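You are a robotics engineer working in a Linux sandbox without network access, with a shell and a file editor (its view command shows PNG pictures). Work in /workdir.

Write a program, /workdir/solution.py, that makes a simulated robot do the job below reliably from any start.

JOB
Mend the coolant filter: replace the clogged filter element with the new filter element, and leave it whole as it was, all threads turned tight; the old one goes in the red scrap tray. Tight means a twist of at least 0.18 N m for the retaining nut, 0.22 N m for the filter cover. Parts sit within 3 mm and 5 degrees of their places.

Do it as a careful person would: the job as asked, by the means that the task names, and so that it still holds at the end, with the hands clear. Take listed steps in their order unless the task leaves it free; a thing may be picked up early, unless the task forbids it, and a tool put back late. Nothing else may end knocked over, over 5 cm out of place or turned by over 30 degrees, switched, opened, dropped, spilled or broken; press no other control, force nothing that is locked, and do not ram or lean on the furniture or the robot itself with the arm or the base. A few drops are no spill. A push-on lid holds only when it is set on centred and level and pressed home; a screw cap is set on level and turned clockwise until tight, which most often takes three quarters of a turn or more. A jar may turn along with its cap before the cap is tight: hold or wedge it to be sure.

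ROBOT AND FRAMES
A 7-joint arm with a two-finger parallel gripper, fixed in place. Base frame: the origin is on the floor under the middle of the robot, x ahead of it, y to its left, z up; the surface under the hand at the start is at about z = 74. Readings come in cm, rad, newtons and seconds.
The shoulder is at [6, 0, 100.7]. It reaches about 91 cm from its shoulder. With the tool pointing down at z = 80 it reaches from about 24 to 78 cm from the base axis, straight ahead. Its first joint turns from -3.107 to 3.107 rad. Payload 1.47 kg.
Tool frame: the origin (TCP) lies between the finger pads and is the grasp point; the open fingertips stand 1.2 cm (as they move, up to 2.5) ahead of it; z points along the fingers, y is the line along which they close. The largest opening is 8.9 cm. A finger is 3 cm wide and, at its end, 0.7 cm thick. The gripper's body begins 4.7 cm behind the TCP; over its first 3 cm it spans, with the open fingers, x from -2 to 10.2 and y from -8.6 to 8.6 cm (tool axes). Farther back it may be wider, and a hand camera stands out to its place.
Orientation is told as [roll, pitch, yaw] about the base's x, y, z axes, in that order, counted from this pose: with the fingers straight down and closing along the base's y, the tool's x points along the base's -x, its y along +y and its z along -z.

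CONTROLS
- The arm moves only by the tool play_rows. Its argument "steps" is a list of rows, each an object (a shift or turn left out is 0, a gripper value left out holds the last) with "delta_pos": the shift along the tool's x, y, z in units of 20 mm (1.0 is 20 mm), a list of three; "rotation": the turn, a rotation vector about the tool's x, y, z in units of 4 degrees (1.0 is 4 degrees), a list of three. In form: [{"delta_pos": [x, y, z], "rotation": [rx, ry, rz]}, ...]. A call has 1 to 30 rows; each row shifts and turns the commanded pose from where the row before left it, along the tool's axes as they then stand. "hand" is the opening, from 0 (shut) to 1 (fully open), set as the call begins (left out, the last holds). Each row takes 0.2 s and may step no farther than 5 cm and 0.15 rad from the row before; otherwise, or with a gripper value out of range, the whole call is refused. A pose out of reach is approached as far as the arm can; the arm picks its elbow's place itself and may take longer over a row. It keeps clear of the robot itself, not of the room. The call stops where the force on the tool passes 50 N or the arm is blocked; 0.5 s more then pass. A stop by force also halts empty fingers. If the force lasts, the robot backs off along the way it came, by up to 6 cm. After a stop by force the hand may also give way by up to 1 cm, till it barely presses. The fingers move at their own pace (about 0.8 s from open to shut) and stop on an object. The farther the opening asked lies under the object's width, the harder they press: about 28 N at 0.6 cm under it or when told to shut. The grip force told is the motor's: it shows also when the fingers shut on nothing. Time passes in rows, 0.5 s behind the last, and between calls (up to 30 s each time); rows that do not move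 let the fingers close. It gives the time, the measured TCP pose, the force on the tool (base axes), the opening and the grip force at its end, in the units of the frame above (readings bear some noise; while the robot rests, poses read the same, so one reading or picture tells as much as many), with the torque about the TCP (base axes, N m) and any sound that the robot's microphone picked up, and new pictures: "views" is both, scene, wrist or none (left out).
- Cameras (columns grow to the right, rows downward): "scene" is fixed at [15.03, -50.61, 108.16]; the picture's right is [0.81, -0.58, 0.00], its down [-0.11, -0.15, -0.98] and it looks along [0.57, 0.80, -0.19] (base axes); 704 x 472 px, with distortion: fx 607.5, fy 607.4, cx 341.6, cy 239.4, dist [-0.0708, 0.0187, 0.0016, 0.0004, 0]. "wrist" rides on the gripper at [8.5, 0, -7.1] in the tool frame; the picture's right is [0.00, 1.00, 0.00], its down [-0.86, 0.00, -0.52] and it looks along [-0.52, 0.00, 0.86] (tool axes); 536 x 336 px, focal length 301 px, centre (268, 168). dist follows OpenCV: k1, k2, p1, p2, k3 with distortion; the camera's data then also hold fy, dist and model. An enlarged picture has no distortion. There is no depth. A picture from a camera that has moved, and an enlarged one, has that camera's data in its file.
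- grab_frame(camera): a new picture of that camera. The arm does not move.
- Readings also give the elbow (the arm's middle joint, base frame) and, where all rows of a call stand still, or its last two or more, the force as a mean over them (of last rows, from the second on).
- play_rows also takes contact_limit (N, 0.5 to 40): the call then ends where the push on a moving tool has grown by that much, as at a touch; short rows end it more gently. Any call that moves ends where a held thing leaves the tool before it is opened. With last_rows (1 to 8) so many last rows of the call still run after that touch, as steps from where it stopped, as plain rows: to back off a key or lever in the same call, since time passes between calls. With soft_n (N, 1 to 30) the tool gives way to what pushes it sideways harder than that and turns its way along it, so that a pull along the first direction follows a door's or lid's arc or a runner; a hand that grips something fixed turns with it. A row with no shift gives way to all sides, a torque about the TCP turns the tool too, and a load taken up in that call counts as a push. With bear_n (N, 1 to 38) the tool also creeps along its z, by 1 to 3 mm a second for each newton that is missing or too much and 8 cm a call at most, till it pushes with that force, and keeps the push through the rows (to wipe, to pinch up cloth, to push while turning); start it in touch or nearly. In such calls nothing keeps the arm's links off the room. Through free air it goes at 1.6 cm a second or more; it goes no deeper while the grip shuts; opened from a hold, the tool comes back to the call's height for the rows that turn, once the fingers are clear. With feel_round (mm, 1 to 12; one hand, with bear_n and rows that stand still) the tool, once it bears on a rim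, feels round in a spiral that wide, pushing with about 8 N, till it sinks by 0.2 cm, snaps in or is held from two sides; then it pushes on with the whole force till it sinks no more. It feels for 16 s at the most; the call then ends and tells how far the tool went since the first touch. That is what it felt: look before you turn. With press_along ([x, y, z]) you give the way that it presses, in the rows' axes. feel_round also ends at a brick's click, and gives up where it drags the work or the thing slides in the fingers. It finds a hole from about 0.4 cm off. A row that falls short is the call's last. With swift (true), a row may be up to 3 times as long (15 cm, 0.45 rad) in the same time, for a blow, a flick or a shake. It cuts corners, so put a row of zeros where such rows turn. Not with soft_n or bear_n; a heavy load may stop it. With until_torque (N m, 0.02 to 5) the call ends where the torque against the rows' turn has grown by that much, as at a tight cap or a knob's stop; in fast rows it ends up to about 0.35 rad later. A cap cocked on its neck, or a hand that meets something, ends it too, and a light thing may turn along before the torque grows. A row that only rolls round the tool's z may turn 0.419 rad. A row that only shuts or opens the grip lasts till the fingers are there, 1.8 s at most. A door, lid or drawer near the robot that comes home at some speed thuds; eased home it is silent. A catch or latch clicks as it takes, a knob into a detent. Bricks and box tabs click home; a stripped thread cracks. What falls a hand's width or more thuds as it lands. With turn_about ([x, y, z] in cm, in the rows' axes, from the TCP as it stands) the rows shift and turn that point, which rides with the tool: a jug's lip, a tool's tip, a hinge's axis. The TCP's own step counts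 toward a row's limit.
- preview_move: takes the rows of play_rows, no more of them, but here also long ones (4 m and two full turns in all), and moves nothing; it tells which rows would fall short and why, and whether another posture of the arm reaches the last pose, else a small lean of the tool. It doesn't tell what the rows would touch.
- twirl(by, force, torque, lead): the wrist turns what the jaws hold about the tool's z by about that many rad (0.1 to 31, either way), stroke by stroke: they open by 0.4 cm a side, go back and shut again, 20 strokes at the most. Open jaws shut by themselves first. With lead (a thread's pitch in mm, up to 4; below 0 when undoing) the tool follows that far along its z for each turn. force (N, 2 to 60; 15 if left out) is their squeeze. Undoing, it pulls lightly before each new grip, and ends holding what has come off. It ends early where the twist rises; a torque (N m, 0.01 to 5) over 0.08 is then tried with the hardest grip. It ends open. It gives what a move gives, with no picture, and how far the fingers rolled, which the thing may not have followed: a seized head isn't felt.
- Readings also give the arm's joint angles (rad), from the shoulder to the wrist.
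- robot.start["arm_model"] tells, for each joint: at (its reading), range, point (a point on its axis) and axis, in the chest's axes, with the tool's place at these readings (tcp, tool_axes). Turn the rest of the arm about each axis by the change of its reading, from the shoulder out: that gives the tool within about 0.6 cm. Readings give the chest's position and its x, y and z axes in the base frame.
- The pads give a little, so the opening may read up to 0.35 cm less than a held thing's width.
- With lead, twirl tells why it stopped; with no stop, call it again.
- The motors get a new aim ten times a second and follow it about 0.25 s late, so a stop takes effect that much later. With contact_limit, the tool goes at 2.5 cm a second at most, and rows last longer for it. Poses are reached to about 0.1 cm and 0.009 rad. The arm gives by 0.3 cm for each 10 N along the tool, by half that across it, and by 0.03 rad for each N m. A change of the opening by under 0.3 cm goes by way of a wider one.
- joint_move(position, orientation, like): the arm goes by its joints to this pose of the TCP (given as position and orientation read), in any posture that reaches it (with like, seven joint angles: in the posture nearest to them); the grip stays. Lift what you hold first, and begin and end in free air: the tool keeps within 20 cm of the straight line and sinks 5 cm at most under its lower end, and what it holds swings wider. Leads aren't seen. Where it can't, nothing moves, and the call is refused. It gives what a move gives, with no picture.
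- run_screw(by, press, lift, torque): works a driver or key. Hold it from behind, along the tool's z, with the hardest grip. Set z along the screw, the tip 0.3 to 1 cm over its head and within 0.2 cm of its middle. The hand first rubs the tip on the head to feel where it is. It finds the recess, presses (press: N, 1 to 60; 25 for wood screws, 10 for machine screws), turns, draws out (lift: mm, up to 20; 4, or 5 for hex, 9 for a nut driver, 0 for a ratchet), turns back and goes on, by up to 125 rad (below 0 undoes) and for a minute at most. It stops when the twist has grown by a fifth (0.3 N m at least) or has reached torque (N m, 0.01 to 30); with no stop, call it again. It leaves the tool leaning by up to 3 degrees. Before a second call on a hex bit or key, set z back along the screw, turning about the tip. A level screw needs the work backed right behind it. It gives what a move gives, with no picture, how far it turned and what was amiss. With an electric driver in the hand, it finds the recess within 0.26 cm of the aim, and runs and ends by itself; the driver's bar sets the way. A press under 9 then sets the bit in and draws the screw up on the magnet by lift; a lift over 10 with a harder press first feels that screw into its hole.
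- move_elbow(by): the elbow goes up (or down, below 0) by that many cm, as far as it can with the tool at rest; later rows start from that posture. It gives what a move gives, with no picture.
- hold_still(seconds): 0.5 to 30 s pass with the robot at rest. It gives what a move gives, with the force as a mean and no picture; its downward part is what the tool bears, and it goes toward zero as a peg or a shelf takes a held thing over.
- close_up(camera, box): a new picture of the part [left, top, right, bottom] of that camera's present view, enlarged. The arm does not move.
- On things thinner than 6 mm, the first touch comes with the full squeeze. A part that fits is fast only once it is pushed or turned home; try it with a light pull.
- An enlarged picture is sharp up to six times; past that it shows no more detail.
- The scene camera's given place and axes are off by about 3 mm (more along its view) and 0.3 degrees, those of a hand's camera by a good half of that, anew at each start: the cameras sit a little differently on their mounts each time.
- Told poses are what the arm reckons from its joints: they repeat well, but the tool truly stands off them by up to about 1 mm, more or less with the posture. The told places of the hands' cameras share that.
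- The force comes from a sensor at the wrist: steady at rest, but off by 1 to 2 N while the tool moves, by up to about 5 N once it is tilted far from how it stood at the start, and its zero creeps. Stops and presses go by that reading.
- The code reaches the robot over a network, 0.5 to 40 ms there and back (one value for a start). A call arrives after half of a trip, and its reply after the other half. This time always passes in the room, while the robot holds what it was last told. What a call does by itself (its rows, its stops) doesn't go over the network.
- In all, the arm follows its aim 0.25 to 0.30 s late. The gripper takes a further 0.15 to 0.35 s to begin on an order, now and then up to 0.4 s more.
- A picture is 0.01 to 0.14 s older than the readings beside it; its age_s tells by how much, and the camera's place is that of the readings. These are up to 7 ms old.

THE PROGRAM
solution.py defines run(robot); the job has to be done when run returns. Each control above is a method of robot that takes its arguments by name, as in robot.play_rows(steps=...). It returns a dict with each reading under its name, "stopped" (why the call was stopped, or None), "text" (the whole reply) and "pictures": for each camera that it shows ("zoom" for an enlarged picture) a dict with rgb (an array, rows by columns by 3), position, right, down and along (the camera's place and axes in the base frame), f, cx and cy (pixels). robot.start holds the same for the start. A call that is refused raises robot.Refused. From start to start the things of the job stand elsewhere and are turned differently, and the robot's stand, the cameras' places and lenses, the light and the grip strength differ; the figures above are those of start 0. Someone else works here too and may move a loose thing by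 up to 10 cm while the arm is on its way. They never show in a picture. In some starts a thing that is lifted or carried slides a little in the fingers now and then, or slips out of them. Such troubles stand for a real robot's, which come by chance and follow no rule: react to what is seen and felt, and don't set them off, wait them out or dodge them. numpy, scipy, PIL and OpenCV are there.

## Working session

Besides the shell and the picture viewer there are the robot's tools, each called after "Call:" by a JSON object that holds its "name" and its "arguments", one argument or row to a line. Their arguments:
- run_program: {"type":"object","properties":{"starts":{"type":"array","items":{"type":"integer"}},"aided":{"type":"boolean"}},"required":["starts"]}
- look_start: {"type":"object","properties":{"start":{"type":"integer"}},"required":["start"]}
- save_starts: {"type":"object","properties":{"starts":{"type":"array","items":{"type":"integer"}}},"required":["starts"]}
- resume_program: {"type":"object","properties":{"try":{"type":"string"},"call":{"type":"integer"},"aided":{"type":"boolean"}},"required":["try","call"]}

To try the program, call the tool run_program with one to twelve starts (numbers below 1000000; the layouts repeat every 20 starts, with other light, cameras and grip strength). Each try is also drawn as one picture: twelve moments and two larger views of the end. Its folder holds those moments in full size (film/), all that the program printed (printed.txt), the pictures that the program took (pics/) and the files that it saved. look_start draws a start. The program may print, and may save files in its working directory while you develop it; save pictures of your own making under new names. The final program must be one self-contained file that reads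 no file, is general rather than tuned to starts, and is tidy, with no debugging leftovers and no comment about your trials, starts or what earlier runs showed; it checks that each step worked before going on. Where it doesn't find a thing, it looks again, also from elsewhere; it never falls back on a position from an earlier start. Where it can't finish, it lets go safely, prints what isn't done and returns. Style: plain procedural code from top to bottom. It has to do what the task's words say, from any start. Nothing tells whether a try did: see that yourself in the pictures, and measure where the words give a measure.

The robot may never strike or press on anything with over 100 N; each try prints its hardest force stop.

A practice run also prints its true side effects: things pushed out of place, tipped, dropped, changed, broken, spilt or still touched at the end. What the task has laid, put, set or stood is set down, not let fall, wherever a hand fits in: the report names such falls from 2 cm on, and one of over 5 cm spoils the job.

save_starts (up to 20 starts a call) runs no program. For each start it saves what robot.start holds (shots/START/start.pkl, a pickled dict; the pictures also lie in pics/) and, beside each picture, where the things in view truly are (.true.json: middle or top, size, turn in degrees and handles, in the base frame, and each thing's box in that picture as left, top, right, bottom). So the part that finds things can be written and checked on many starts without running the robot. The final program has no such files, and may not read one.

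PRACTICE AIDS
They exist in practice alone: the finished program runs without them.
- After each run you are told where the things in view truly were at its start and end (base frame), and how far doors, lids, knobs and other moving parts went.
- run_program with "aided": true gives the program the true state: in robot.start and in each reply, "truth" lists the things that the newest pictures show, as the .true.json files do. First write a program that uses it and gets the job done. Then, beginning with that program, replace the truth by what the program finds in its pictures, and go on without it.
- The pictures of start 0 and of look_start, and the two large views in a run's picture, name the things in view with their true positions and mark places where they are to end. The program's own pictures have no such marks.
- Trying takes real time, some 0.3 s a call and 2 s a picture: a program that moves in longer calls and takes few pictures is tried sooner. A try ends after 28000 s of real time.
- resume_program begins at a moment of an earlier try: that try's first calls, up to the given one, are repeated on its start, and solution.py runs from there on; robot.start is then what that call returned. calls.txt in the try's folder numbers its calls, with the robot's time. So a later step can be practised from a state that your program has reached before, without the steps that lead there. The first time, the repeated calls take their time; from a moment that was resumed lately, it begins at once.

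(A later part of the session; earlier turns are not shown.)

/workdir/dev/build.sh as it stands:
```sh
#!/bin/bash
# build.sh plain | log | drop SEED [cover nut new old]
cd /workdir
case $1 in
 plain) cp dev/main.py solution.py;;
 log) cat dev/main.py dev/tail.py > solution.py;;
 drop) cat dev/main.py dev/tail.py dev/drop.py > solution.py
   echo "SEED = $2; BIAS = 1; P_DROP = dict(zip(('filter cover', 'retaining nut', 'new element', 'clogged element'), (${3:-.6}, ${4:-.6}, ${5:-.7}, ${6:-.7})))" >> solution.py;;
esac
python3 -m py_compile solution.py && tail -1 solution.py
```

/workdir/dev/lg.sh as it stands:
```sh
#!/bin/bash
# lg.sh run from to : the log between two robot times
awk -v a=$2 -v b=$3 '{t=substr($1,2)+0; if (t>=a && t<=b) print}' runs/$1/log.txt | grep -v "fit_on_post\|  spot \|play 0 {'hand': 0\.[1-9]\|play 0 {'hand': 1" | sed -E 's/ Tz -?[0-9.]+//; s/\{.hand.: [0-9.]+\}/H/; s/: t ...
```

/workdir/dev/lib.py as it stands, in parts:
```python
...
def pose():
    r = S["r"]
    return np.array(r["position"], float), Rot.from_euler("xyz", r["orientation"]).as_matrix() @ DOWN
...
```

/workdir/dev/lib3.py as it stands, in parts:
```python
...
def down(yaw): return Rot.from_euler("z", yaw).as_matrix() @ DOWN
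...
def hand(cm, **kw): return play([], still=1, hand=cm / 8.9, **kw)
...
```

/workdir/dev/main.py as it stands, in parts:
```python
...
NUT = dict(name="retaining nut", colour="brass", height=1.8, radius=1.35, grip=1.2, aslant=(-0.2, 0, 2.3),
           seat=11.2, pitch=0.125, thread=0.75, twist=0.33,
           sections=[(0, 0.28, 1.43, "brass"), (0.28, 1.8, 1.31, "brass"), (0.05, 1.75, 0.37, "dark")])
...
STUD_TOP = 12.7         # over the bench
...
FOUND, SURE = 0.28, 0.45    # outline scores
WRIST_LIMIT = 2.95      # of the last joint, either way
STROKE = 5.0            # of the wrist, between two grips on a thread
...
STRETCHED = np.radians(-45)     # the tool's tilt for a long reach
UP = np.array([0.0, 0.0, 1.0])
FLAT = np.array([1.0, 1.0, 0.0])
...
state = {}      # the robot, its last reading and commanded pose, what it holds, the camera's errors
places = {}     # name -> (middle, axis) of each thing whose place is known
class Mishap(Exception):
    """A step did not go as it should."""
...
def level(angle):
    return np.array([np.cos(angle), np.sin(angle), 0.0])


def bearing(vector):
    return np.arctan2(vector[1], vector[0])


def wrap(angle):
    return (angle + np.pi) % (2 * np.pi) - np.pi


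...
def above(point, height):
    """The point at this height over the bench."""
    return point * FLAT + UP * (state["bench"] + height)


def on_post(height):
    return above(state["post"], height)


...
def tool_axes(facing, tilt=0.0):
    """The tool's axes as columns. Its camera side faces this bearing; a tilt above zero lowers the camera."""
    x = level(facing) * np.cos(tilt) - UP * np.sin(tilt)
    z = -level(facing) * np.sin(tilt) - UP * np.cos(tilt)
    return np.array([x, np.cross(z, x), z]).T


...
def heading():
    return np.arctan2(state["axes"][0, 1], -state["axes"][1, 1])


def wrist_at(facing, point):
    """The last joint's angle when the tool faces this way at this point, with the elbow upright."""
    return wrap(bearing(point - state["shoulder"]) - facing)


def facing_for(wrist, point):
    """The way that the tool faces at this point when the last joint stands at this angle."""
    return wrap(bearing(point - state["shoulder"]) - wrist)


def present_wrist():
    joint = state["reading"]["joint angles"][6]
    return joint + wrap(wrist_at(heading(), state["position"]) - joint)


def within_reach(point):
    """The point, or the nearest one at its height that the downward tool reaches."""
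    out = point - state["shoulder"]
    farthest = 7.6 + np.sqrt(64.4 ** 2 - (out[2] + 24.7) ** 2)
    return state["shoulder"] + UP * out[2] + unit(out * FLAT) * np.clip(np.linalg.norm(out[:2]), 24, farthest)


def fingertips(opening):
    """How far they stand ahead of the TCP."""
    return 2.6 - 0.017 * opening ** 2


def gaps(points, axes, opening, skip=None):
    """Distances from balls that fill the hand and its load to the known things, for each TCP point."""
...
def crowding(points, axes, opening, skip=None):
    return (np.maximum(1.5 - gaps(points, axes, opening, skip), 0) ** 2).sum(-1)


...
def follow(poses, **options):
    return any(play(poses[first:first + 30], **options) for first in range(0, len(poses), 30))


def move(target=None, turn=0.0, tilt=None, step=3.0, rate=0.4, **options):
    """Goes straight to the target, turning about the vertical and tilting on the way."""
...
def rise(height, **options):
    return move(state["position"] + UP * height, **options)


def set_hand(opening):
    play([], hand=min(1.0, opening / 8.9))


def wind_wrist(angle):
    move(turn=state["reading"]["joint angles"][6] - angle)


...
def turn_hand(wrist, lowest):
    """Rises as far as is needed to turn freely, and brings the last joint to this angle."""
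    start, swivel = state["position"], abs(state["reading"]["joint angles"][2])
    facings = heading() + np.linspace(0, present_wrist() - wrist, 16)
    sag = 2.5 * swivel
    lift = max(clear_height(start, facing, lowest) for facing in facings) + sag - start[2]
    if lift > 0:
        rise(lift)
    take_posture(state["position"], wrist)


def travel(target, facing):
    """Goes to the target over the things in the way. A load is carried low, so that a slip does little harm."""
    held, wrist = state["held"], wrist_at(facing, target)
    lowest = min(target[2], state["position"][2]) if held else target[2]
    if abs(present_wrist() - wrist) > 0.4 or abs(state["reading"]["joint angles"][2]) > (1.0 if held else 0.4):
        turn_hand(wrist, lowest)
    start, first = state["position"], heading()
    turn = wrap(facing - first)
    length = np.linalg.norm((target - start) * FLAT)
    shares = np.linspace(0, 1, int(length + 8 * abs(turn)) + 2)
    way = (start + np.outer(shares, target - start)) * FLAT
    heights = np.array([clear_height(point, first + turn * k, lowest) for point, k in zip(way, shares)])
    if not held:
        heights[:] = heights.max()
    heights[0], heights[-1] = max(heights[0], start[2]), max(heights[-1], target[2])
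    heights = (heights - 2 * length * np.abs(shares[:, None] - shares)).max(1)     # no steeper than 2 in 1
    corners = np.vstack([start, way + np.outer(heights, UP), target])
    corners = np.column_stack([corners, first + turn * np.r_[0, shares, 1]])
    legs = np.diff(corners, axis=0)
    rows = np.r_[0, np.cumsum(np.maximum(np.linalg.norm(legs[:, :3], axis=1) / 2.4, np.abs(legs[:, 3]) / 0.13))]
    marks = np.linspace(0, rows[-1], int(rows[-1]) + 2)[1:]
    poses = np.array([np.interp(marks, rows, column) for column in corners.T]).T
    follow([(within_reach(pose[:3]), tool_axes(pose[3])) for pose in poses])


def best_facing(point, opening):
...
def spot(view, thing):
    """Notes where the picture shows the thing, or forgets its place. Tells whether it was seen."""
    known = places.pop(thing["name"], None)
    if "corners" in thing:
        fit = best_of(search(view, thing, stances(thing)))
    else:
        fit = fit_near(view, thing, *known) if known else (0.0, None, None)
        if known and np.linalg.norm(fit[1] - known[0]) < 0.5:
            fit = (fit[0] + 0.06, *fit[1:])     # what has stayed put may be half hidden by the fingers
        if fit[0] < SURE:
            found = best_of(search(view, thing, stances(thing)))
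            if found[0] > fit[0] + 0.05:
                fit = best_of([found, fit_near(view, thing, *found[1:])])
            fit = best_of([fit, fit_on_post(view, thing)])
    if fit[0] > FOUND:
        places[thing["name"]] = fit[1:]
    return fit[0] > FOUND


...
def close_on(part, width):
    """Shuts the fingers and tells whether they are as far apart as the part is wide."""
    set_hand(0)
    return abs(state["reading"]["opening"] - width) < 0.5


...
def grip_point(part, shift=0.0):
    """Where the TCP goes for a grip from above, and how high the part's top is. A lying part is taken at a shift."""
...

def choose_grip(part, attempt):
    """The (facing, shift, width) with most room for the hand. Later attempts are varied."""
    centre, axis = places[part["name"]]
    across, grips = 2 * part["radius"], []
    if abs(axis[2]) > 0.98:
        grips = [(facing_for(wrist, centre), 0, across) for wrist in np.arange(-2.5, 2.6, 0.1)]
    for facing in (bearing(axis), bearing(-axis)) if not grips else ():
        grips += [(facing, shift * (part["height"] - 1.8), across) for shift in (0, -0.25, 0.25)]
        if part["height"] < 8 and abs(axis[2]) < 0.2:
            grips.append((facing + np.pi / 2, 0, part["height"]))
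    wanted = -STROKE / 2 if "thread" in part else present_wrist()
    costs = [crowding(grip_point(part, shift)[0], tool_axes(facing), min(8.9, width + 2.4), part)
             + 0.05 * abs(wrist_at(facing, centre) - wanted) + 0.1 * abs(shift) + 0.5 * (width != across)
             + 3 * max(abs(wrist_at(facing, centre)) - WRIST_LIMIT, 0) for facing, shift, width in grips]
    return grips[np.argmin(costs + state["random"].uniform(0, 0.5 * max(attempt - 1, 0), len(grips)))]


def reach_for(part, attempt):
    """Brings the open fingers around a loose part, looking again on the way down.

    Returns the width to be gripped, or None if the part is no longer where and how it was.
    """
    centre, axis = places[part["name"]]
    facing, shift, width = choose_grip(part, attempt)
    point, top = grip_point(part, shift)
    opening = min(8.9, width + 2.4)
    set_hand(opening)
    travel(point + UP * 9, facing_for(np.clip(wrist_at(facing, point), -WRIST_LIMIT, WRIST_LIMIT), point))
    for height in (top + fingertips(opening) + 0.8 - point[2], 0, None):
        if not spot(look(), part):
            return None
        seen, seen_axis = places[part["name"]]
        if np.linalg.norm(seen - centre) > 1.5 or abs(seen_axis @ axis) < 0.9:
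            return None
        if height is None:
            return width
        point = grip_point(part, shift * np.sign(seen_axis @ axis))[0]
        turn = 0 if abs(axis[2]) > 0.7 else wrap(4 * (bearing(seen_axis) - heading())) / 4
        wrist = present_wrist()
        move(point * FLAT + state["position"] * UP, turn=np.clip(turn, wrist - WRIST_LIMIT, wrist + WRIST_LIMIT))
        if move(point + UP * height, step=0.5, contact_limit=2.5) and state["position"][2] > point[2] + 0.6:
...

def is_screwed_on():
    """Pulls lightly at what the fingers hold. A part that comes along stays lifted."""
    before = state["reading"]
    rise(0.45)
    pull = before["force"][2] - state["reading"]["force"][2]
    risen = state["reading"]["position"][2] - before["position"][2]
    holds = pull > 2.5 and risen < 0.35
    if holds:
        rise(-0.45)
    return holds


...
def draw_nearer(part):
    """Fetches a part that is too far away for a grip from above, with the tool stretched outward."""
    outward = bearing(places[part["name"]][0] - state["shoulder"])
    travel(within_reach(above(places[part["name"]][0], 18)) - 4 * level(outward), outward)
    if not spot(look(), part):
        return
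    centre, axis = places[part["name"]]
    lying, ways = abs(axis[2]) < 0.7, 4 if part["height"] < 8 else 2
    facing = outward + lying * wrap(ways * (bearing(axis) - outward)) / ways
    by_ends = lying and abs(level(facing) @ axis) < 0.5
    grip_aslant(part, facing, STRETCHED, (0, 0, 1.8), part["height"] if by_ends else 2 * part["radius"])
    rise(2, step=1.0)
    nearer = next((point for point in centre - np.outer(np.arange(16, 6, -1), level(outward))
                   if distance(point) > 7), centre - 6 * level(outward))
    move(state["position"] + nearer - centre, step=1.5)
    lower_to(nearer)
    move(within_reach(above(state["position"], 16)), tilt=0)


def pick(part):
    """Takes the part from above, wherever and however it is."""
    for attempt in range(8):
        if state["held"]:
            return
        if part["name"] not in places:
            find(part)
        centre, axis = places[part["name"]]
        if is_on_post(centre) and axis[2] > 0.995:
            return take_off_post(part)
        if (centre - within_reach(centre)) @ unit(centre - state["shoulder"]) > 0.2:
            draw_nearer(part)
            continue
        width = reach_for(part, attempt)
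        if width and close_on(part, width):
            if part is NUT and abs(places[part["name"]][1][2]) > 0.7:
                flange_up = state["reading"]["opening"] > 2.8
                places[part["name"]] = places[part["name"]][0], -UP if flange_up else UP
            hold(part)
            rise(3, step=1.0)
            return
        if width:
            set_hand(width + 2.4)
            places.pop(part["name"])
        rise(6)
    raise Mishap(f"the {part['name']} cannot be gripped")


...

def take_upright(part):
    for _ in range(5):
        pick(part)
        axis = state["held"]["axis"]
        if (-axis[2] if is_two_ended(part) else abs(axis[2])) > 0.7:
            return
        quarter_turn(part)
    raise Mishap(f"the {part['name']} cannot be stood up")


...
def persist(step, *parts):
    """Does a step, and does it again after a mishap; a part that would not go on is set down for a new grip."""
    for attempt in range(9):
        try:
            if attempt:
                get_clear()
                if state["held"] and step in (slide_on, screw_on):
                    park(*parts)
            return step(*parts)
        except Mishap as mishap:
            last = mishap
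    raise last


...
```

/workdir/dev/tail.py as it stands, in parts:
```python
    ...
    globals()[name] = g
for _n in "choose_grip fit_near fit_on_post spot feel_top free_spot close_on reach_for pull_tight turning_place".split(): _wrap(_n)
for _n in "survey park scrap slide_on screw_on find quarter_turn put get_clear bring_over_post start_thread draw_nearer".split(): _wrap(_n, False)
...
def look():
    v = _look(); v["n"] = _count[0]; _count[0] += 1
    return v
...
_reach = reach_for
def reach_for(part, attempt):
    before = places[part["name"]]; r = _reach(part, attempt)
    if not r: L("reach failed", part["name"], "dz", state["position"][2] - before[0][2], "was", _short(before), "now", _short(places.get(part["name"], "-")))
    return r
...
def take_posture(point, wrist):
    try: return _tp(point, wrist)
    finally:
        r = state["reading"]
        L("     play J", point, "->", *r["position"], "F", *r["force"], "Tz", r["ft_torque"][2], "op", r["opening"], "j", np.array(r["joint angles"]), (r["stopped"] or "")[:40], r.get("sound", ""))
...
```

```bash
cd /workdir; dev/lg.sh 031_start40 228 275 | grep -v "reach_for" | cut -c1-140 | head -30; echo; dev/lg.sh 031_start45 240 275 | grep -v "reach_for"| cut -c1-140 | head -24; echo;  dev/lg.sh 031_start44 336 410 | grep -v "reach_for"| cut -c1-140 | head -64
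```

```text
[229] play 8 -> 49.03 6.04 90.03 F 0.0 0.3 -0.2 op 5.52 
[229] play 1 -> 49.0 6.05 90.14 F 0.1 0.3 0.0 op 5.52 
[229] > park retaining nut
[229] > find retaining nut
[233] play 10 -> 42.39 10.63 104.04 F -0.1 0.2 0.1 op 8.88 
[233] search v9 retaining nut (0.62,[55.86 2.74 75. ],[ 0. 0. -1.])
[233] fit_near v9 retaining nut [55.86 2.74 75. ] [ 0. 0. -1.] = (0.62,[55.87 2.74 75. ],[ 0. 0. -1.])
[233] choose_grip retaining nut 0 = (-2.45,0,2.7)
[242] play J [ 42.43 10.55 104.1 ] -> 42.42 10.58 104.08 F 0.3 0.2 0.0 op 5.07 
[245] play 12 -> 55.89 2.68 86.12 F 0.4 0.0 -0.2 op 5.07 
[245] fit_near v10 retaining nut [55.86 2.74 75. ] [ 0. 0. -1.] = (0.71,[55.68 2.92 75. ],[ 0. 0. -1.])
[246] play 1 -> 55.7 2.93 86.12 F 0.1 0.0 0.0 op 5.07 
[249] play 15 {'cl': 2.5} -> 55.69 2.9 80.37 F -0.3 0.7 1.1 op 5.07 st 14 
[249] reach failed retaining nut dz 5.37 was ([55.86 2.74 75. ],[ 0. 0. -1.]) now ([55.68 2.92 75. ],[ 0. 0. -1.])
[250] play 2 -> 55.65 2.91 86.32 F 0.0 0.2 -0.5 op 5.07 
[250] choose_grip retaining nut 1 = (2.56,0,2.7)
[252] play 2 -> 55.63 2.89 89.78 F 0.1 0.1 -0.4 op 5.07 
[258] play J [55.69 2.9 89.79] -> 55.69 2.92 89.79 F 0.2 0.1 0.0 op 5.07 
[259] play 2 -> 55.7 2.89 86.08 F 0.2 0.3 -0.2 op 5.07 
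[259] fit_near v11 retaining nut [55.68 2.92 75. ] [ 0. 0. -1.] = (0.67,[55.72 2.77 75. ],[ 0. 0. -1.])
[260] play 1 -> 55.73 2.73 86.09 F 0.3 0.4 -0.1 op 5.07 
[263] play 15 {'cl': 2.5} -> 55.67 2.73 80.36 F -0.7 0.0 1.1 op 5.07 st 14 
[263] reach failed retaining nut dz 5.36 was ([55.68 2.92 75. ],[ 0. 0. -1.]) now ([55.72 2.77 75. ],[ 0. 0. -1.])
[264] play 2 -> 55.73 2.77 86.38 F 0.1 0.1 0.1 op 5.07 
[264] choose_grip retaining nut 2 = (-2.44,0,2.7)
[266] play 2 -> 55.72 2.8 90.01 F 0.4 0.2 0.2 op 5.07 
[272] play J [55.67 2.73 90.04] -> 55.71 2.71 90.08 F 0.1 0.2 0.1 op 5.07 
[273] play 2 -> 55.73 2.72 86.07 F 0.1 0.2 0.2 op 5.07 
[273] fit_near v12 retaining nut [55.72 2.77 75. ] [ 0. 0. -1.] = (0.72,[55.63 2.9 75. ],[ 0. 0. -1.])
[274] play 1 -> 55.63 2.89 86.03 F 0.3 0.1 -0.2 op 5.07 

[241] play 6 -> 63.95 -2.92 89.8 F -0.1 -0.3 0.4 op 5.77 
[242] play 1 -> 63.98 -2.92 89.8 F 0.0 -0.4 0.5 op 5.77 
[242] > park retaining nut
[242] > find retaining nut
[246] play 10 -> 58.37 2.8 103.82 F 0.0 -0.4 0.1 op 8.89 
[246] search v10 retaining nut (0.6,[58.43 7.84 75.26],[-0.76 0.65 0. ])
[246] fit_near v10 retaining nut [58.43 7.84 75.26] [-0.76 0.65 0. ] = (0.6,[58.43 7.84 75.26],[-0.76 0.65 0. ])
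[246] choose_grip retaining nut 0 = (2.44,0.0,2.7)
[250] play 8 -> 58.35 7.89 85.86 F 0.1 -0.7 0.8 op 5.07 
[250] fit_near v11 retaining nut [58.43 7.84 75.26] [-0.76 0.65 0. ] = (0.49,[58.57 7.82 75.26],[ 0.7 -0.71 0. ])
[251] play 1 -> 58.45 7.88 85.83 F 0.2 -0.1 0.7 op 5.07 
[255] play 13 {'cl': 2.5} -> 58.44 7.86 79.71 F -0.3 -0.5 1.2 op 5.04 st 13 
[255] reach failed retaining nut dz 4.45 was ([58.43 7.84 75.26],[-0.76 0.65 0. ]) now ([58.57 7.82 75.26],[ 0.7 -0.71 0. ])
[256] play 2 -> 58.4 7.91 85.73 F 0.0 0.0 0.4 op 5.07 
[256] choose_grip retaining nut 1 = (2.35,0.0,2.7)
[257] play 1 -> 58.59 7.74 85.94 F 0.0 -0.1 0.6 op 5.07 
[257] fit_near v12 retaining nut [58.57 7.82 75.26] [ 0.7 -0.71 0. ] = (0.52,[58.52 7.82 75.26],[ 0.72 -0.7 0. ])
[258] play 1 -> 58.5 7.85 85.94 F 0.1 -0.3 0.4 op 5.07 
[262] play 13 {'cl': 2.5} -> 58.49 7.86 79.71 F 0.4 -0.4 0.9 op 5.07 st 13 
[262] reach failed retaining nut dz 4.45 was ([58.57 7.82 75.26],[ 0.7 -0.71 0. ]) now ([58.52 7.82 75.26],[ 0.72 -0.7 0. ])
[263] play 2 -> 58.49 7.77 85.67 F 0.5 -0.4 0.2 op 5.07 
[263] choose_grip retaining nut 2 = (2.37,0.0,2.7)
[264] play 1 -> 58.53 7.79 85.92 F 0.2 -0.3 0.4 op 5.07 
[264] fit_near v13 retaining nut [58.52 7.82 75.26] [ 0.72 -0.7 0. ] = (0.52,[58.57 7.85 75.26],[ 0.7 -0.71 0. ])

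[338] play 14 -> 34.23 -9.74 86.14 F -0.3 0.0 0.2 op 6.37 
[338] fit_near v24 new element [34.24 -9.74 75.95] [0.91 0.41 0. ] = (0.52,[34.25 -9.91 75.95],[0.92 0.4 0. ])
[339] play 1 -> 34.3 -9.94 86.15 F -0.2 -0.1 0.1 op 6.37 
[342] play 12 {'cl': 2.5} -> 34.23 -9.88 80.64 F 0.0 -0.2 0.0 op 6.37 
[342] fit_near v25 new element [34.25 -9.91 75.95] [0.92 0.4 0. ] = (0.46,[34.24 -9.89 75.95],[0.91 0.41 0. ])
[343] play 1 -> 34.23 -9.89 80.65 F -0.4 -0.3 -0.1 op 6.37 
[345] play 7 {'cl': 2.5} -> 34.25 -9.89 77.17 F 0.1 -0.3 0.3 op 6.37 
[345] fit_near v26 new element [34.24 -9.89 75.95] [0.91 0.41 0. ] = (0.32,[34.25 -9.84 75.95],[0.91 0.41 0. ])
[345] search v26 new element (0.32,[34.24 -9.84 75.95],[0.91 0.41 0. ])
[348] play 0 H -> 34.25 -9.88 77.17 F -0.1 -0.3 0.1 op 3.87 
[348] close_on new element 4.0 = True
[350] play 3 -> 34.25 -9.9 80.14 F -0.1 0.2 -0.4 op 3.87 
[350] > quarter_turn new element
[350] turning_place new element = ([43.93 5.13 73.95],1.57)
[350] > put [43.93 5.13 73.95] 1.56
[351] play 1 -> 34.24 -9.91 81.4 F 0.2 -0.3 -0.4 op 3.87 
[352] MISHAP the new element slipped out of the fingers
[352] play J [34.25 -9.89 81.39] -> 34.26 -9.88 81.39 F -0.3 -0.1 0.1 op 0.0 
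[352] > get_clear
[356] play 9 -> 34.23 -9.91 90.0 F -0.2 -0.2 0.0 op 2.0 
[356] play 1 -> 34.22 -9.9 89.95 F -0.3 -0.4 -0.1 op 2.0 
[356] > slide_on new element
[356] > bring_over_post new element
[356] > find new element
[360] play 6 -> 34.25 -9.86 105.53 F -0.3 -0.1 0.1 op 8.83 
[362] play J [ 34.25 -9.89 105.45] -> 34.25 -9.91 105.41 F 0.0 -0.3 0.0 op 8.83 
[363] play 4 -> 30.45 -2.82 103.91 F -0.1 -0.2 0.1 op 8.83 
[363] search v27 new element (0.41,[31.9 -9.99 75.95],[0.65 0.76 0. ])
[363] fit_near v27 new element [31.9 -9.99 75.95] [0.65 0.76 0. ] = (0.4,[31.91 -9.99 75.95],[0.65 0.76 0. ])
[363] choose_grip new element 0 = (0.87,0.0,4.0)
[368] play J [ 30.46 -2.84 103.95] -> 30.46 -2.84 103.93 F -0.1 0.0 0.0 op 6.37 
[371] play 9 -> 31.87 -9.96 86.18 F 0.1 -0.3 -0.1 op 6.37 
[371] fit_near v28 new element [31.9 -9.99 75.95] [0.65 0.76 0. ] = (0.52,[ 31.98 -10.08 75.95],[0.65 0.76 0. ])
[372] play 1 -> 31.96 -10.06 86.18 F -0.3 -0.5 0.2 op 6.37 
[375] play 12 {'cl': 2.5} -> 31.99 -10.1 80.71 F -0.1 -0.4 0.2 op 6.37 
[375] fit_near v29 new element [ 31.98 -10.08 75.95] [0.65 0.76 0. ] = (0.5,[ 31.96 -10.1 75.95],[0.66 0.75 0. ])
[376] play 1 -> 31.98 -10.1 80.71 F -0.3 -0.5 0.0 op 6.37 
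[378] play 7 {'cl': 2.5} -> 31.95 -10.1 77.14 F -0.1 -0.2 0.3 op 6.37 
[378] fit_near v30 new element [ 31.96 -10.1 75.95] [0.66 0.75 0. ] = (0.36,[ 32. -10.12 75.95],[0.65 0.76 0. ])
[378] search v30 new element (0.36,[ 31.99 -10.12 75.95],[0.65 0.76 0. ])
[382] play 0 H -> 31.95 -10.1 77.16 F -0.2 -0.3 0.1 op 4.0 
[382] close_on new element 4.0 = True
[383] play 3 -> 31.9 -10.08 80.21 F -0.2 -0.4 -0.4 op 4.0 
[383] > quarter_turn new element
[383] turning_place new element = ([43.93 -6.87 73.95],4.71)
[383] > put [43.93 -6.87 73.95] 4.7
[384] play 1 -> 31.93 -10.12 81.61 F -0.4 0.0 -0.4 op 4.0 
[387] MISHAP the new element slipped out of the fingers
[387] play J [ 31.96 -10.1 81.6 ] -> 32.1 -10.15 81.92 F -0.2 -0.4 -0.1 op 0.0 the held thing left the tool; the comman 
[387] > get_clear
[391] play 9 -> 32.16 -10.13 89.99 F -0.2 -0.2 -0.2 op 2.0 
[392] play 1 -> 32.16 -10.13 89.98 F -0.3 -0.4 0.0 op 2.0 
[392] > slide_on new element
[392] > bring_over_post new element
[392] > find new element
[395] play 5 -> 32.1 -10.08 104.62 F -0.5 0.0 -0.1 op 8.88 
[397] play J [ 32.1 -10.15 104.66] -> 32.09 -10.16 104.63 F 0.1 -0.1 0.0 op 8.88 
[399] play 4 -> 25.63 -13.7 103.95 F 0.1 0.0 -0.1 op 8.88 
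[399] search v31 new element (0.49,[38.64 3.75 75.95],[-0.85 0.53 0. ])
[399] fit_near v31 new element [38.64 3.75 75.95] [-0.85 0.53 0. ] = (0.49,[38.64 3.76 75.95],[-0.85 0.53 0. ])
[399] choose_grip new element 0 = (-0.56,0.0,4.0)
[402] play J [ 25.67 -13.76 103.95] -> 25.65 -13.72 103.95 F 0.1 -0.2 0.1 op 6.37 
[402] > get_clear
[404] play 2 -> 25.67 -13.69 105.97 F -0.2 -0.2 0.0 op 8.35 
```

```bash
cd /workdir; dev/lg.sh 031_start48 114 160 | grep -v "reach_for" | cut -c1-160 | head -30; echo; dev/lg.sh 031_start47 322 365 | grep -v "reach_for"| cut -c1-160 | head -24; echo;  dev/lg.sh 031_start43 590 730 | grep "fit_near\|close_on\|quarter\|MISHAP" | cut -c1-150
```

```text
[114] play 1 -> 42.42 -46.05 97.56 F 0.1 0.0 -0.2 op 6.57 
[114] MISHAP the filter cover slipped out of the fingers
[114] > get_clear
[116] play 2 -> 42.4 -46.05 99.5 F -0.2 -0.1 -0.4 op 8.55 
[117] play 1 -> 42.4 -46.06 99.47 F -0.2 -0.1 -0.2 op 8.55 
[117] > park filter cover
[117] > find filter cover
[120] play 6 -> 43.04 -38.08 103.94 F -0.5 -0.1 -0.3 op 8.88 
[120] search v9 filter cover (0.31,[ 49.64 -60.78 76.83],[-0.84 0.54 0. ])
[120] fit_near v9 filter cover [ 49.64 -60.78 76.83] [-0.84 0.54 0. ] = (0.39,[ 49.95 -60.83 77.62],[-0.84 0.52 -0.15])
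[120] choose_grip filter cover 0 = (0.81,0.0,5.8)
[125] play J [ 43.02 -38.1 103.93] -> 43.04 -38.13 103.89 F 0.1 0.0 -0.4 op 8.15 
[126] play 4 -> 42.43 -45.26 100.49 F -0.3 -0.1 -0.2 op 8.15 
[126] fit_near v10 filter cover [ 44.9 -42.66 88.48] [-0.45 -0.48 0.75] = (0.34,[ 44.88 -42.71 88.56],[-0.46 -0.48 0.74])
[126] search v10 filter cover (0.3,[ 39.2 -46.44 79.43],[0. 0. 1.])
[129] play 1 -> 42.32 -45.37 100.48 F -0.2 0.0 -0.1 op 8.15 
[132] play 12 {'cl': 2.5} -> 42.33 -45.39 94.96 F -0.2 -0.2 -0.4 op 8.15 
[132] fit_near v11 filter cover [ 44.88 -42.71 88.56] [-0.46 -0.48 0.74] = (0.34,[ 44.93 -42.65 88.57],[-0.46 -0.48 0.75])
[132] search v11 filter cover (0.43,[ 35.33 -51.43 76.83],[-0.73 0.68 0. ])
[134] play 1 -> 42.43 -45.27 94.95 F -0.4 -0.2 -0.2 op 8.15 
[136] play 7 {'cl': 2.5} -> 42.42 -45.29 91.6 F -0.1 -0.3 0.0 op 8.15 
[136] fit_near v12 filter cover [ 44.93 -42.65 88.57] [-0.46 -0.48 0.75] = (0.33,[ 44.83 -42.75 88.37],[-0.46 -0.47 0.75])
[136] search v12 filter cover (0.48,[ 29.42 -58.46 76.83],[ 0.58 -0.81 0. ])
[136] fit_near v12 filter cover [ 29.42 -58.46 76.83] [ 0.58 -0.81 0. ] = (0.33,[ 29.09 -58.97 76.83],[ 0.71 -0.7 0. ])
[136] reach failed filter cover dz 3.11 was ([ 44.9 -42.66 88.48],[-0.45 -0.48 0.75]) now ([ 29.42 -58.46 76.83],[ 0.58 -0.81 0. ])
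[140] play 2 -> 42.39 -45.22 97.57 F -0.2 0.0 -0.3 op 8.15 
[140] choose_grip filter cover 1 = (-0.95,0.0,5.8)
[143] play J [ 42.41 -45.27 97.59] -> 42.37 -45.3 97.59 F -0.4 0.0 0.0 op 8.15 
[145] MISHAP the arm was held up
[145] play 12 -> 41.47 -47.52 93.93 F -2.5 0.3 -0.9 op 8.84 st 6 

[324] play 5 -> 57.3 9.45 104.96 F 0.1 -0.1 -0.2 op 8.87 
[325] play J [ 57.34 9.43 105.03] -> 57.34 9.38 105.11 F 0.0 -0.2 0.2 op 8.87 
[327] play 4 -> 50.58 13.69 103.98 F 0.1 0.2 0.0 op 8.87 
[327] search v18 clogged element (0.35,[61.44 30.78 75.96],[0.24 0.97 0. ])
[327] fit_near v18 clogged element [61.44 30.78 75.96] [0.24 0.97 0. ] = (0.32,[61.21 30.61 76.36],[0.24 0.97 0. ])
[327] choose_grip clogged element 0 = (1.33,1.35,4.0)
[332] play J [ 50.57 13.69 103.96] -> 50.57 13.72 103.97 F 0.0 -0.3 0.1 op 6.41 
[335] play 14 -> 61.79 32.09 86.24 F 0.2 -0.9 0.3 op 6.41 
[335] fit_near v19 clogged element [61.44 30.78 75.96] [0.24 0.97 0. ] = (0.39,[61.11 30.59 76.36],[0.25 0.97 0. ])
[335] search v19 clogged element (0.42,[61.06 30.35 75.96],[0.25 0.97 0. ])
[338] play 1 -> 61.4 31.9 86.2 F 0.2 -0.4 0.0 op 6.41 
[340] play 11 {'cl': 2.5} -> 61.44 31.95 81.01 F 0.2 -0.1 0.1 op 6.41 
[340] fit_near v20 clogged element [61.11 30.59 76.36] [0.25 0.97 0. ] = (0.43,[61.14 30.59 76.36],[0.25 0.97 0. ])
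[341] play 1 -> 61.43 31.93 81.13 F -0.3 -0.4 0.0 op 6.41 
[343] play 7 {'cl': 2.5} -> 61.48 31.94 79.51 F -0.6 0.2 1.3 op 6.41 st 5 
[343] reach failed clogged element dz 3.55 was ([61.44 30.78 75.96],[0.24 0.97 0. ]) now ([61.14 30.59 76.36],[0.25 0.97 0. ])
[344] play 2 -> 61.49 31.86 85.45 F 0.5 -0.3 -0.4 op 6.41 
[344] choose_grip clogged element 1 = (1.32,1.35,4.0)
[345] play 1 -> 61.42 31.84 86.61 F -0.1 -0.3 0.2 op 6.41 
[345] fit_near v21 clogged element [61.14 30.59 76.36] [0.25 0.97 0. ] = (0.38,[61.13 30.57 76.36],[0.25 0.97 0. ])
[345] search v21 clogged element (0.4,[61.1 30.35 75.96],[0.24 0.97 0. ])
[348] play 1 -> 61.44 31.85 86.61 F 0.1 -0.3 0.0 op 6.41 
[350] play 12 {'cl': 2.5} -> 61.44 31.86 81.01 F 0.1 -0.1 0.1 op 6.41 
[350] fit_near v22 clogged element [61.13 30.57 76.36] [0.25 0.97 0. ] = (0.43,[61.15 30.6 76.36],[0.25 0.97 0. ])

[590] close_on retaining nut 2.7 = True
[592] > quarter_turn retaining nut
[607] fit_near v47 retaining nut [48.94 -2.97 75.29] [ 0.36 -0.87 -0.33] = (0.35,[48.82 -2.54 75.52],[ 0.54 -0.78 0.33])
[607] fit_near v47 retaining nut [48.66 -2.23 74.84] [ 0. 0. -1.] = (0.52,[48.65 -2.22 74.84],[ 0. 0. -1.])
[616] fit_near v48 retaining nut [48.65 -2.22 74.84] [ 0. 0. -1.] = (0.73,[48.75 -2.41 74.84],[ 0. 0. -1.])
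[620] fit_near v49 retaining nut [48.75 -2.41 74.84] [ 0. 0. -1.] = (0.73,[48.79 -2.45 74.84],[ 0. 0. -1.])
[622] fit_near v50 retaining nut [48.79 -2.45 74.84] [ 0. 0. -1.] = (0.72,[48.78 -2.44 74.84],[ 0. 0. -1.])
[624] close_on retaining nut 2.7 = True
[625] > quarter_turn retaining nut
[639] fit_near v51 retaining nut [48.94 -0.97 74.84] [ 0. -0. -1.] = (0.53,[48.94 -1. 74.84],[ 0. 0. -1.])
[648] close_on retaining nut 2.7 = True
[663] fit_near v52 retaining nut [48.94 -0.97 75.29] [-0.38 -0.92 0. ] = (0.61,[49.93 -1.72 75.29],[-0.48 -0.88 0. ])
[667] fit_near v53 retaining nut [49.93 -1.72 75.29] [-0.48 -0.88 0. ] = (0.67,[49.89 -1.67 75.41],[-0.46 -0.88 -0.15])
[670] fit_near v54 retaining nut [49.89 -1.67 75.41] [-0.46 -0.88 -0.15] = (0.68,[49.88 -1.67 75.41],[-0.46 -0.88 -0.15])
[671] close_on retaining nut 2.7 = True
[672] > quarter_turn retaining nut
[691] fit_near v55 retaining nut [48.94 1.03 75.29] [ 0.38 0.91 -0.14] = (0.6,[48.63 1.05 75.41],[ 0.41 0.9 -0.15])
[700] close_on retaining nut 2.7 = True
[717] fit_near v56 retaining nut [48.94 1.03 74.84] [0.06 0.14 0.99] = (0.79,[49.06 0.97 74.84],[0. 0. 1.])
[722] fit_near v57 retaining nut [49.06 0.97 74.84] [0. 0. 1.] = (0.82,[49.07 0.96 74.84],[0. 0. 1.])
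[724] fit_near v58 retaining nut [49.07 0.96 74.84] [0. 0. 1.] = (0.8,[49.06 0.96 74.84],[0. 0. 1.])
[726] close_on retaining nut 2.7 = True
[727] MISHAP the retaining nut slipped out of the fingers
```

```bash
cd /workdir; python3 - <<'EOF'
s = open("dev/main.py").read()
def rep(a, b):
    global s
    assert s.count(a) == 1, (s.count(a), a)
    s = s.replace(a, b)

rep('''    return (np.maximum(1.5 - gaps(points, axes, opening, skip), 0) ** 2).sum(-1)
''','''    """A cost for coming near to things, and a far higher one for meeting them."""
    room = gaps(points, axes, opening, skip)
    return (np.maximum(1.5 - room, 0) ** 2 + 20 * np.maximum(0.1 - room, 0) ** 2).sum(-1)
''')

rep('''        rise(lift)
    take_posture(state["position"], wrist)
''','''        rise(lift)
    try:
        take_posture(state["position"], wrist)
    except state["robot"].Refused:
        wind_wrist(wrist)
''')

rep('''    """Goes to the target over the things in the way. A load is carried low, so that a slip does little harm."""''',
'''    """Goes to the target over the things in the way. A load is carried low, so that a slip does little harm.

    The empty hand stays high and then feels its way down; this tells whether it met something.
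    """''')
rep('''    if not held:
        heights[:] = heights.max()
    heights[0]''','''    if not held:
        heights[:] = max(heights.max(), start[2])
    heights[0]''')
rep('''way + np.outer(heights, UP), target])''', '''way + np.outer(heights, UP), target if held else way[-1] + UP * heights[-1]])''')
rep('''    follow([(within_reach(pose[:3]), tool_axes(pose[3])) for pose in poses])
''','''    follow([(within_reach(pose[:3]), tool_axes(pose[3])) for pose in poses])
    return state["position"][2] > target[2] + 0.05 and move(target, step=0.5, contact_limit=5)
''')

rep('''            if found[0] > fit[0] + 0.05:
''','''            if found[0] > fit[0] + (0.15 if fit[0] > FOUND and np.linalg.norm(found[1] - fit[1]) > 10 else 0.05):
''')

a = s.index("def choose_grip"); b = s.index("def is_screwed_on")
s = s[:a] + '''def choose_grip(part, attempt):
    """The (facing, shift, width, opening) with most room for the hand. Later attempts are varied."""
    centre, axis = places[part["name"]]
    across, standing = 2 * part["radius"], abs(axis[2]) > 0.98
    grips = []      # (cost, facing, shift, width)
    if standing or part is NUT:     # a lying nut lines itself up with the fingers
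        grips += [(0 if standing else 3, facing_for(wrist, centre), 0, across) for wrist in np.arange(-2.9, 3, 0.1)]
    for facing in () if standing else (bearing(axis), bearing(-axis)):
        grips += [(0.1 * abs(shift), facing, shift, across) for shift in np.array([0, -0.3, 0.3]) * (part["height"] - 1.8)]
        if part["height"] < 8 and abs(axis[2]) < 0.2:
            grips.append((0.5, facing + np.pi / 2, 0, part["height"]))
    wanted = -STROKE / 2 if "thread" in part else present_wrist()
    options = []
    for cost, facing, shift, width in grips:
        wrist = wrist_at(facing, centre)
        cost += 0.05 * abs(wrist - wanted) + 0.3 * max(abs(wrist) - 2.5, 0) + 10 * max(abs(wrist) - WRIST_LIMIT, 0)
        for opening, tightness in ((min(8.9, width + 2.4), 0), (width + 1.1, 2)):
            luck = state["random"].uniform(0, max(attempt - 1, 0))
            room = crowding(grip_point(part, shift)[0], tool_axes(facing), opening, part)
            options.append((cost + tightness + luck + room, facing, shift, width, opening))
    return min(options)[1:]


def reach_for(part, facing, shift, opening):
    """Brings the open fingers around a loose part, looking again on the way down.

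    Tells whether that worked, with the part still where and how it was.
    """
    centre, axis = places[part["name"]]
    point, top = grip_point(part, shift)
    set_hand(opening)
    if travel(point + UP * 9, facing_for(np.clip(wrist_at(facing, point), -WRIST_LIMIT, WRIST_LIMIT), point)):
        places.pop(part["name"])
        return False
    for height in (top + fingertips(opening) + 0.8 - point[2], 0, None):
        if not spot(look(), part):
            return False
        seen, seen_axis = places[part["name"]]
        if np.linalg.norm(seen - centre) > 1.5 or abs(seen_axis @ axis) < 0.9:
            return False
        if height is None:
            return True
        point = grip_point(part, shift * np.sign(seen_axis @ axis))[0]
        swung = 0 if abs(axis[2]) > 0.7 else wrap(2 * (bearing(seen_axis) - bearing(axis))) / 2
        wrist = present_wrist()
        turn = np.clip(wrap(facing + swung - heading()), wrist - WRIST_LIMIT, wrist + WRIST_LIMIT)
        move(point * FLAT + state["position"] * UP, turn=turn)
        if move(point + UP * height, step=0.5, contact_limit=2.5) and state["position"][2] > point[2] + 0.6:
            return False


''' + s[b:]

rep('''        width = reach_for(part, attempt)
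        if width and close_on(part, width):
''','''        facing, shift, width, opening = choose_grip(part, attempt)
        reached = reach_for(part, facing, shift, opening)
        if reached and close_on(part, width):
''')
rep('''        if width:
            set_hand(width + 2.4)
''','''        if reached:
            set_hand(opening)
''')

rep('''    outward = bearing(places[part["name"]][0] - state["shoulder"])
    travel(within_reach(above(places[part["name"]][0], 18)) - 4 * level(outward), outward)
    if not spot(look(), part):
        return
    centre, axis''','''    centre = places[part["name"]][0]
    outward = bearing(centre - state["shoulder"])
    travel(within_reach(above(centre, 18)) - 4 * level(outward), outward)
    move(above(centre, 14) - 5 * level(outward), tilt=STRETCHED)
    if not spot(look(), part):
        raise Mishap(f"the {part['name']} is not where it was seen")
    centre, axis''')
rep('''step=1.0)
    move(tilt=0)
''','''step=1.0)
    move(within_reach(state["position"]), tilt=0)
''')
rep('''    take_upright(part)
    point = on_post(STUD_TOP + 2''','''    take_upright(part)
    if abs(state["held"]["axis"][2]) < 0.98:
        raise Mishap(f"the {part['name']} sits askew in the fingers")
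    point = on_post(STUD_TOP + 2''')
rep('''        except Mishap as mishap:
            last = mishap''','''        except (Mishap, state["robot"].Refused) as mishap:
            last = mishap''')
open("dev/main.py","w").write(s)

t = open("dev/tail.py").read()
t = t.replace("def reach_for(part, attempt):", "def reach_for(part, *a):").replace("_reach(part, attempt)", "_reach(part, *a)").replace("close_on reach_for pull", "close_on pull")
open("dev/tail.py","w").write(t)
EOF
grep -n "def travel" -A 32 dev/main.py; dev/build.sh drop 1
```

```text
544:def travel(target, facing):
545-    """Goes to the target over the things in the way. A load is carried low, so that a slip does little harm.
546-
547-    The empty hand stays high and then feels its way down; this tells whether it met something.
548-    """
549-    held, wrist = state["held"], wrist_at(facing, target)
550-    lowest = min(target[2], state["position"][2]) if held else target[2]
551-    if abs(present_wrist() - wrist) > 0.4 or abs(state["reading"]["joint angles"][2]) > (1.0 if held else 0.4):
552-        turn_hand(wrist, lowest)
553-    start, first = state["position"], heading()
554-    turn = wrap(facing - first)
555-    length = np.linalg.norm((target - start) * FLAT)
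556-    shares = np.linspace(0, 1, int(length + 8 * abs(turn)) + 2)
557-    way = (start + np.outer(shares, target - start)) * FLAT
558-    heights = np.array([clear_height(point, first + turn * k, lowest) for point, k in zip(way, shares)])
559-    if not held:
560-        heights[:] = max(heights.max(), start[2])
561-    heights[0], heights[-1] = max(heights[0], start[2]), max(heights[-1], target[2])
562-    heights = (heights - 2 * length * np.abs(shares[:, None] - shares)).max(1)     # no steeper than 2 in 1
563-    corners = np.vstack([start, way + np.outer(heights, UP), target if held else way[-1] + UP * heights[-1]])
564-    corners = np.column_stack([corners, first + turn * np.r_[0, shares, 1]])
565-    legs = np.diff(corners, axis=0)
566-    rows = np.r_[0, np.cumsum(np.maximum(np.linalg.norm(legs[:, :3], axis=1) / 2.4, np.abs(legs[:, 3]) / 0.13))]
567-    marks = np.linspace(0, rows[-1], int(rows[-1]) + 2)[1:]
568-    poses = np.array([np.interp(marks, rows, column) for column in corners.T]).T
569-    follow([(within_reach(pose[:3]), tool_axes(pose[3])) for pose in poses])
570-    return state["position"][2] > target[2] + 0.05 and move(target, step=0.5, contact_limit=5)
571-
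572-
573-def best_facing(point, opening):
574-    """The facing that leaves the hand most room at this point and turns the wrist little."""
575-    wrists = np.r_[np.clip(present_wrist(), -2.65, 2.65), np.arange(-2.6, 2.65, 0.1)]
576-    costs = [crowding(point, tool_axes(facing_for(wrist, point)), opening) for wrist in wrists]
SEED = 1; BIAS = 1; P_DROP = dict(zip(('filter cover', 'retaining nut', 'new element', 'clogged element'), (.6, .6, .7, .7)))
```

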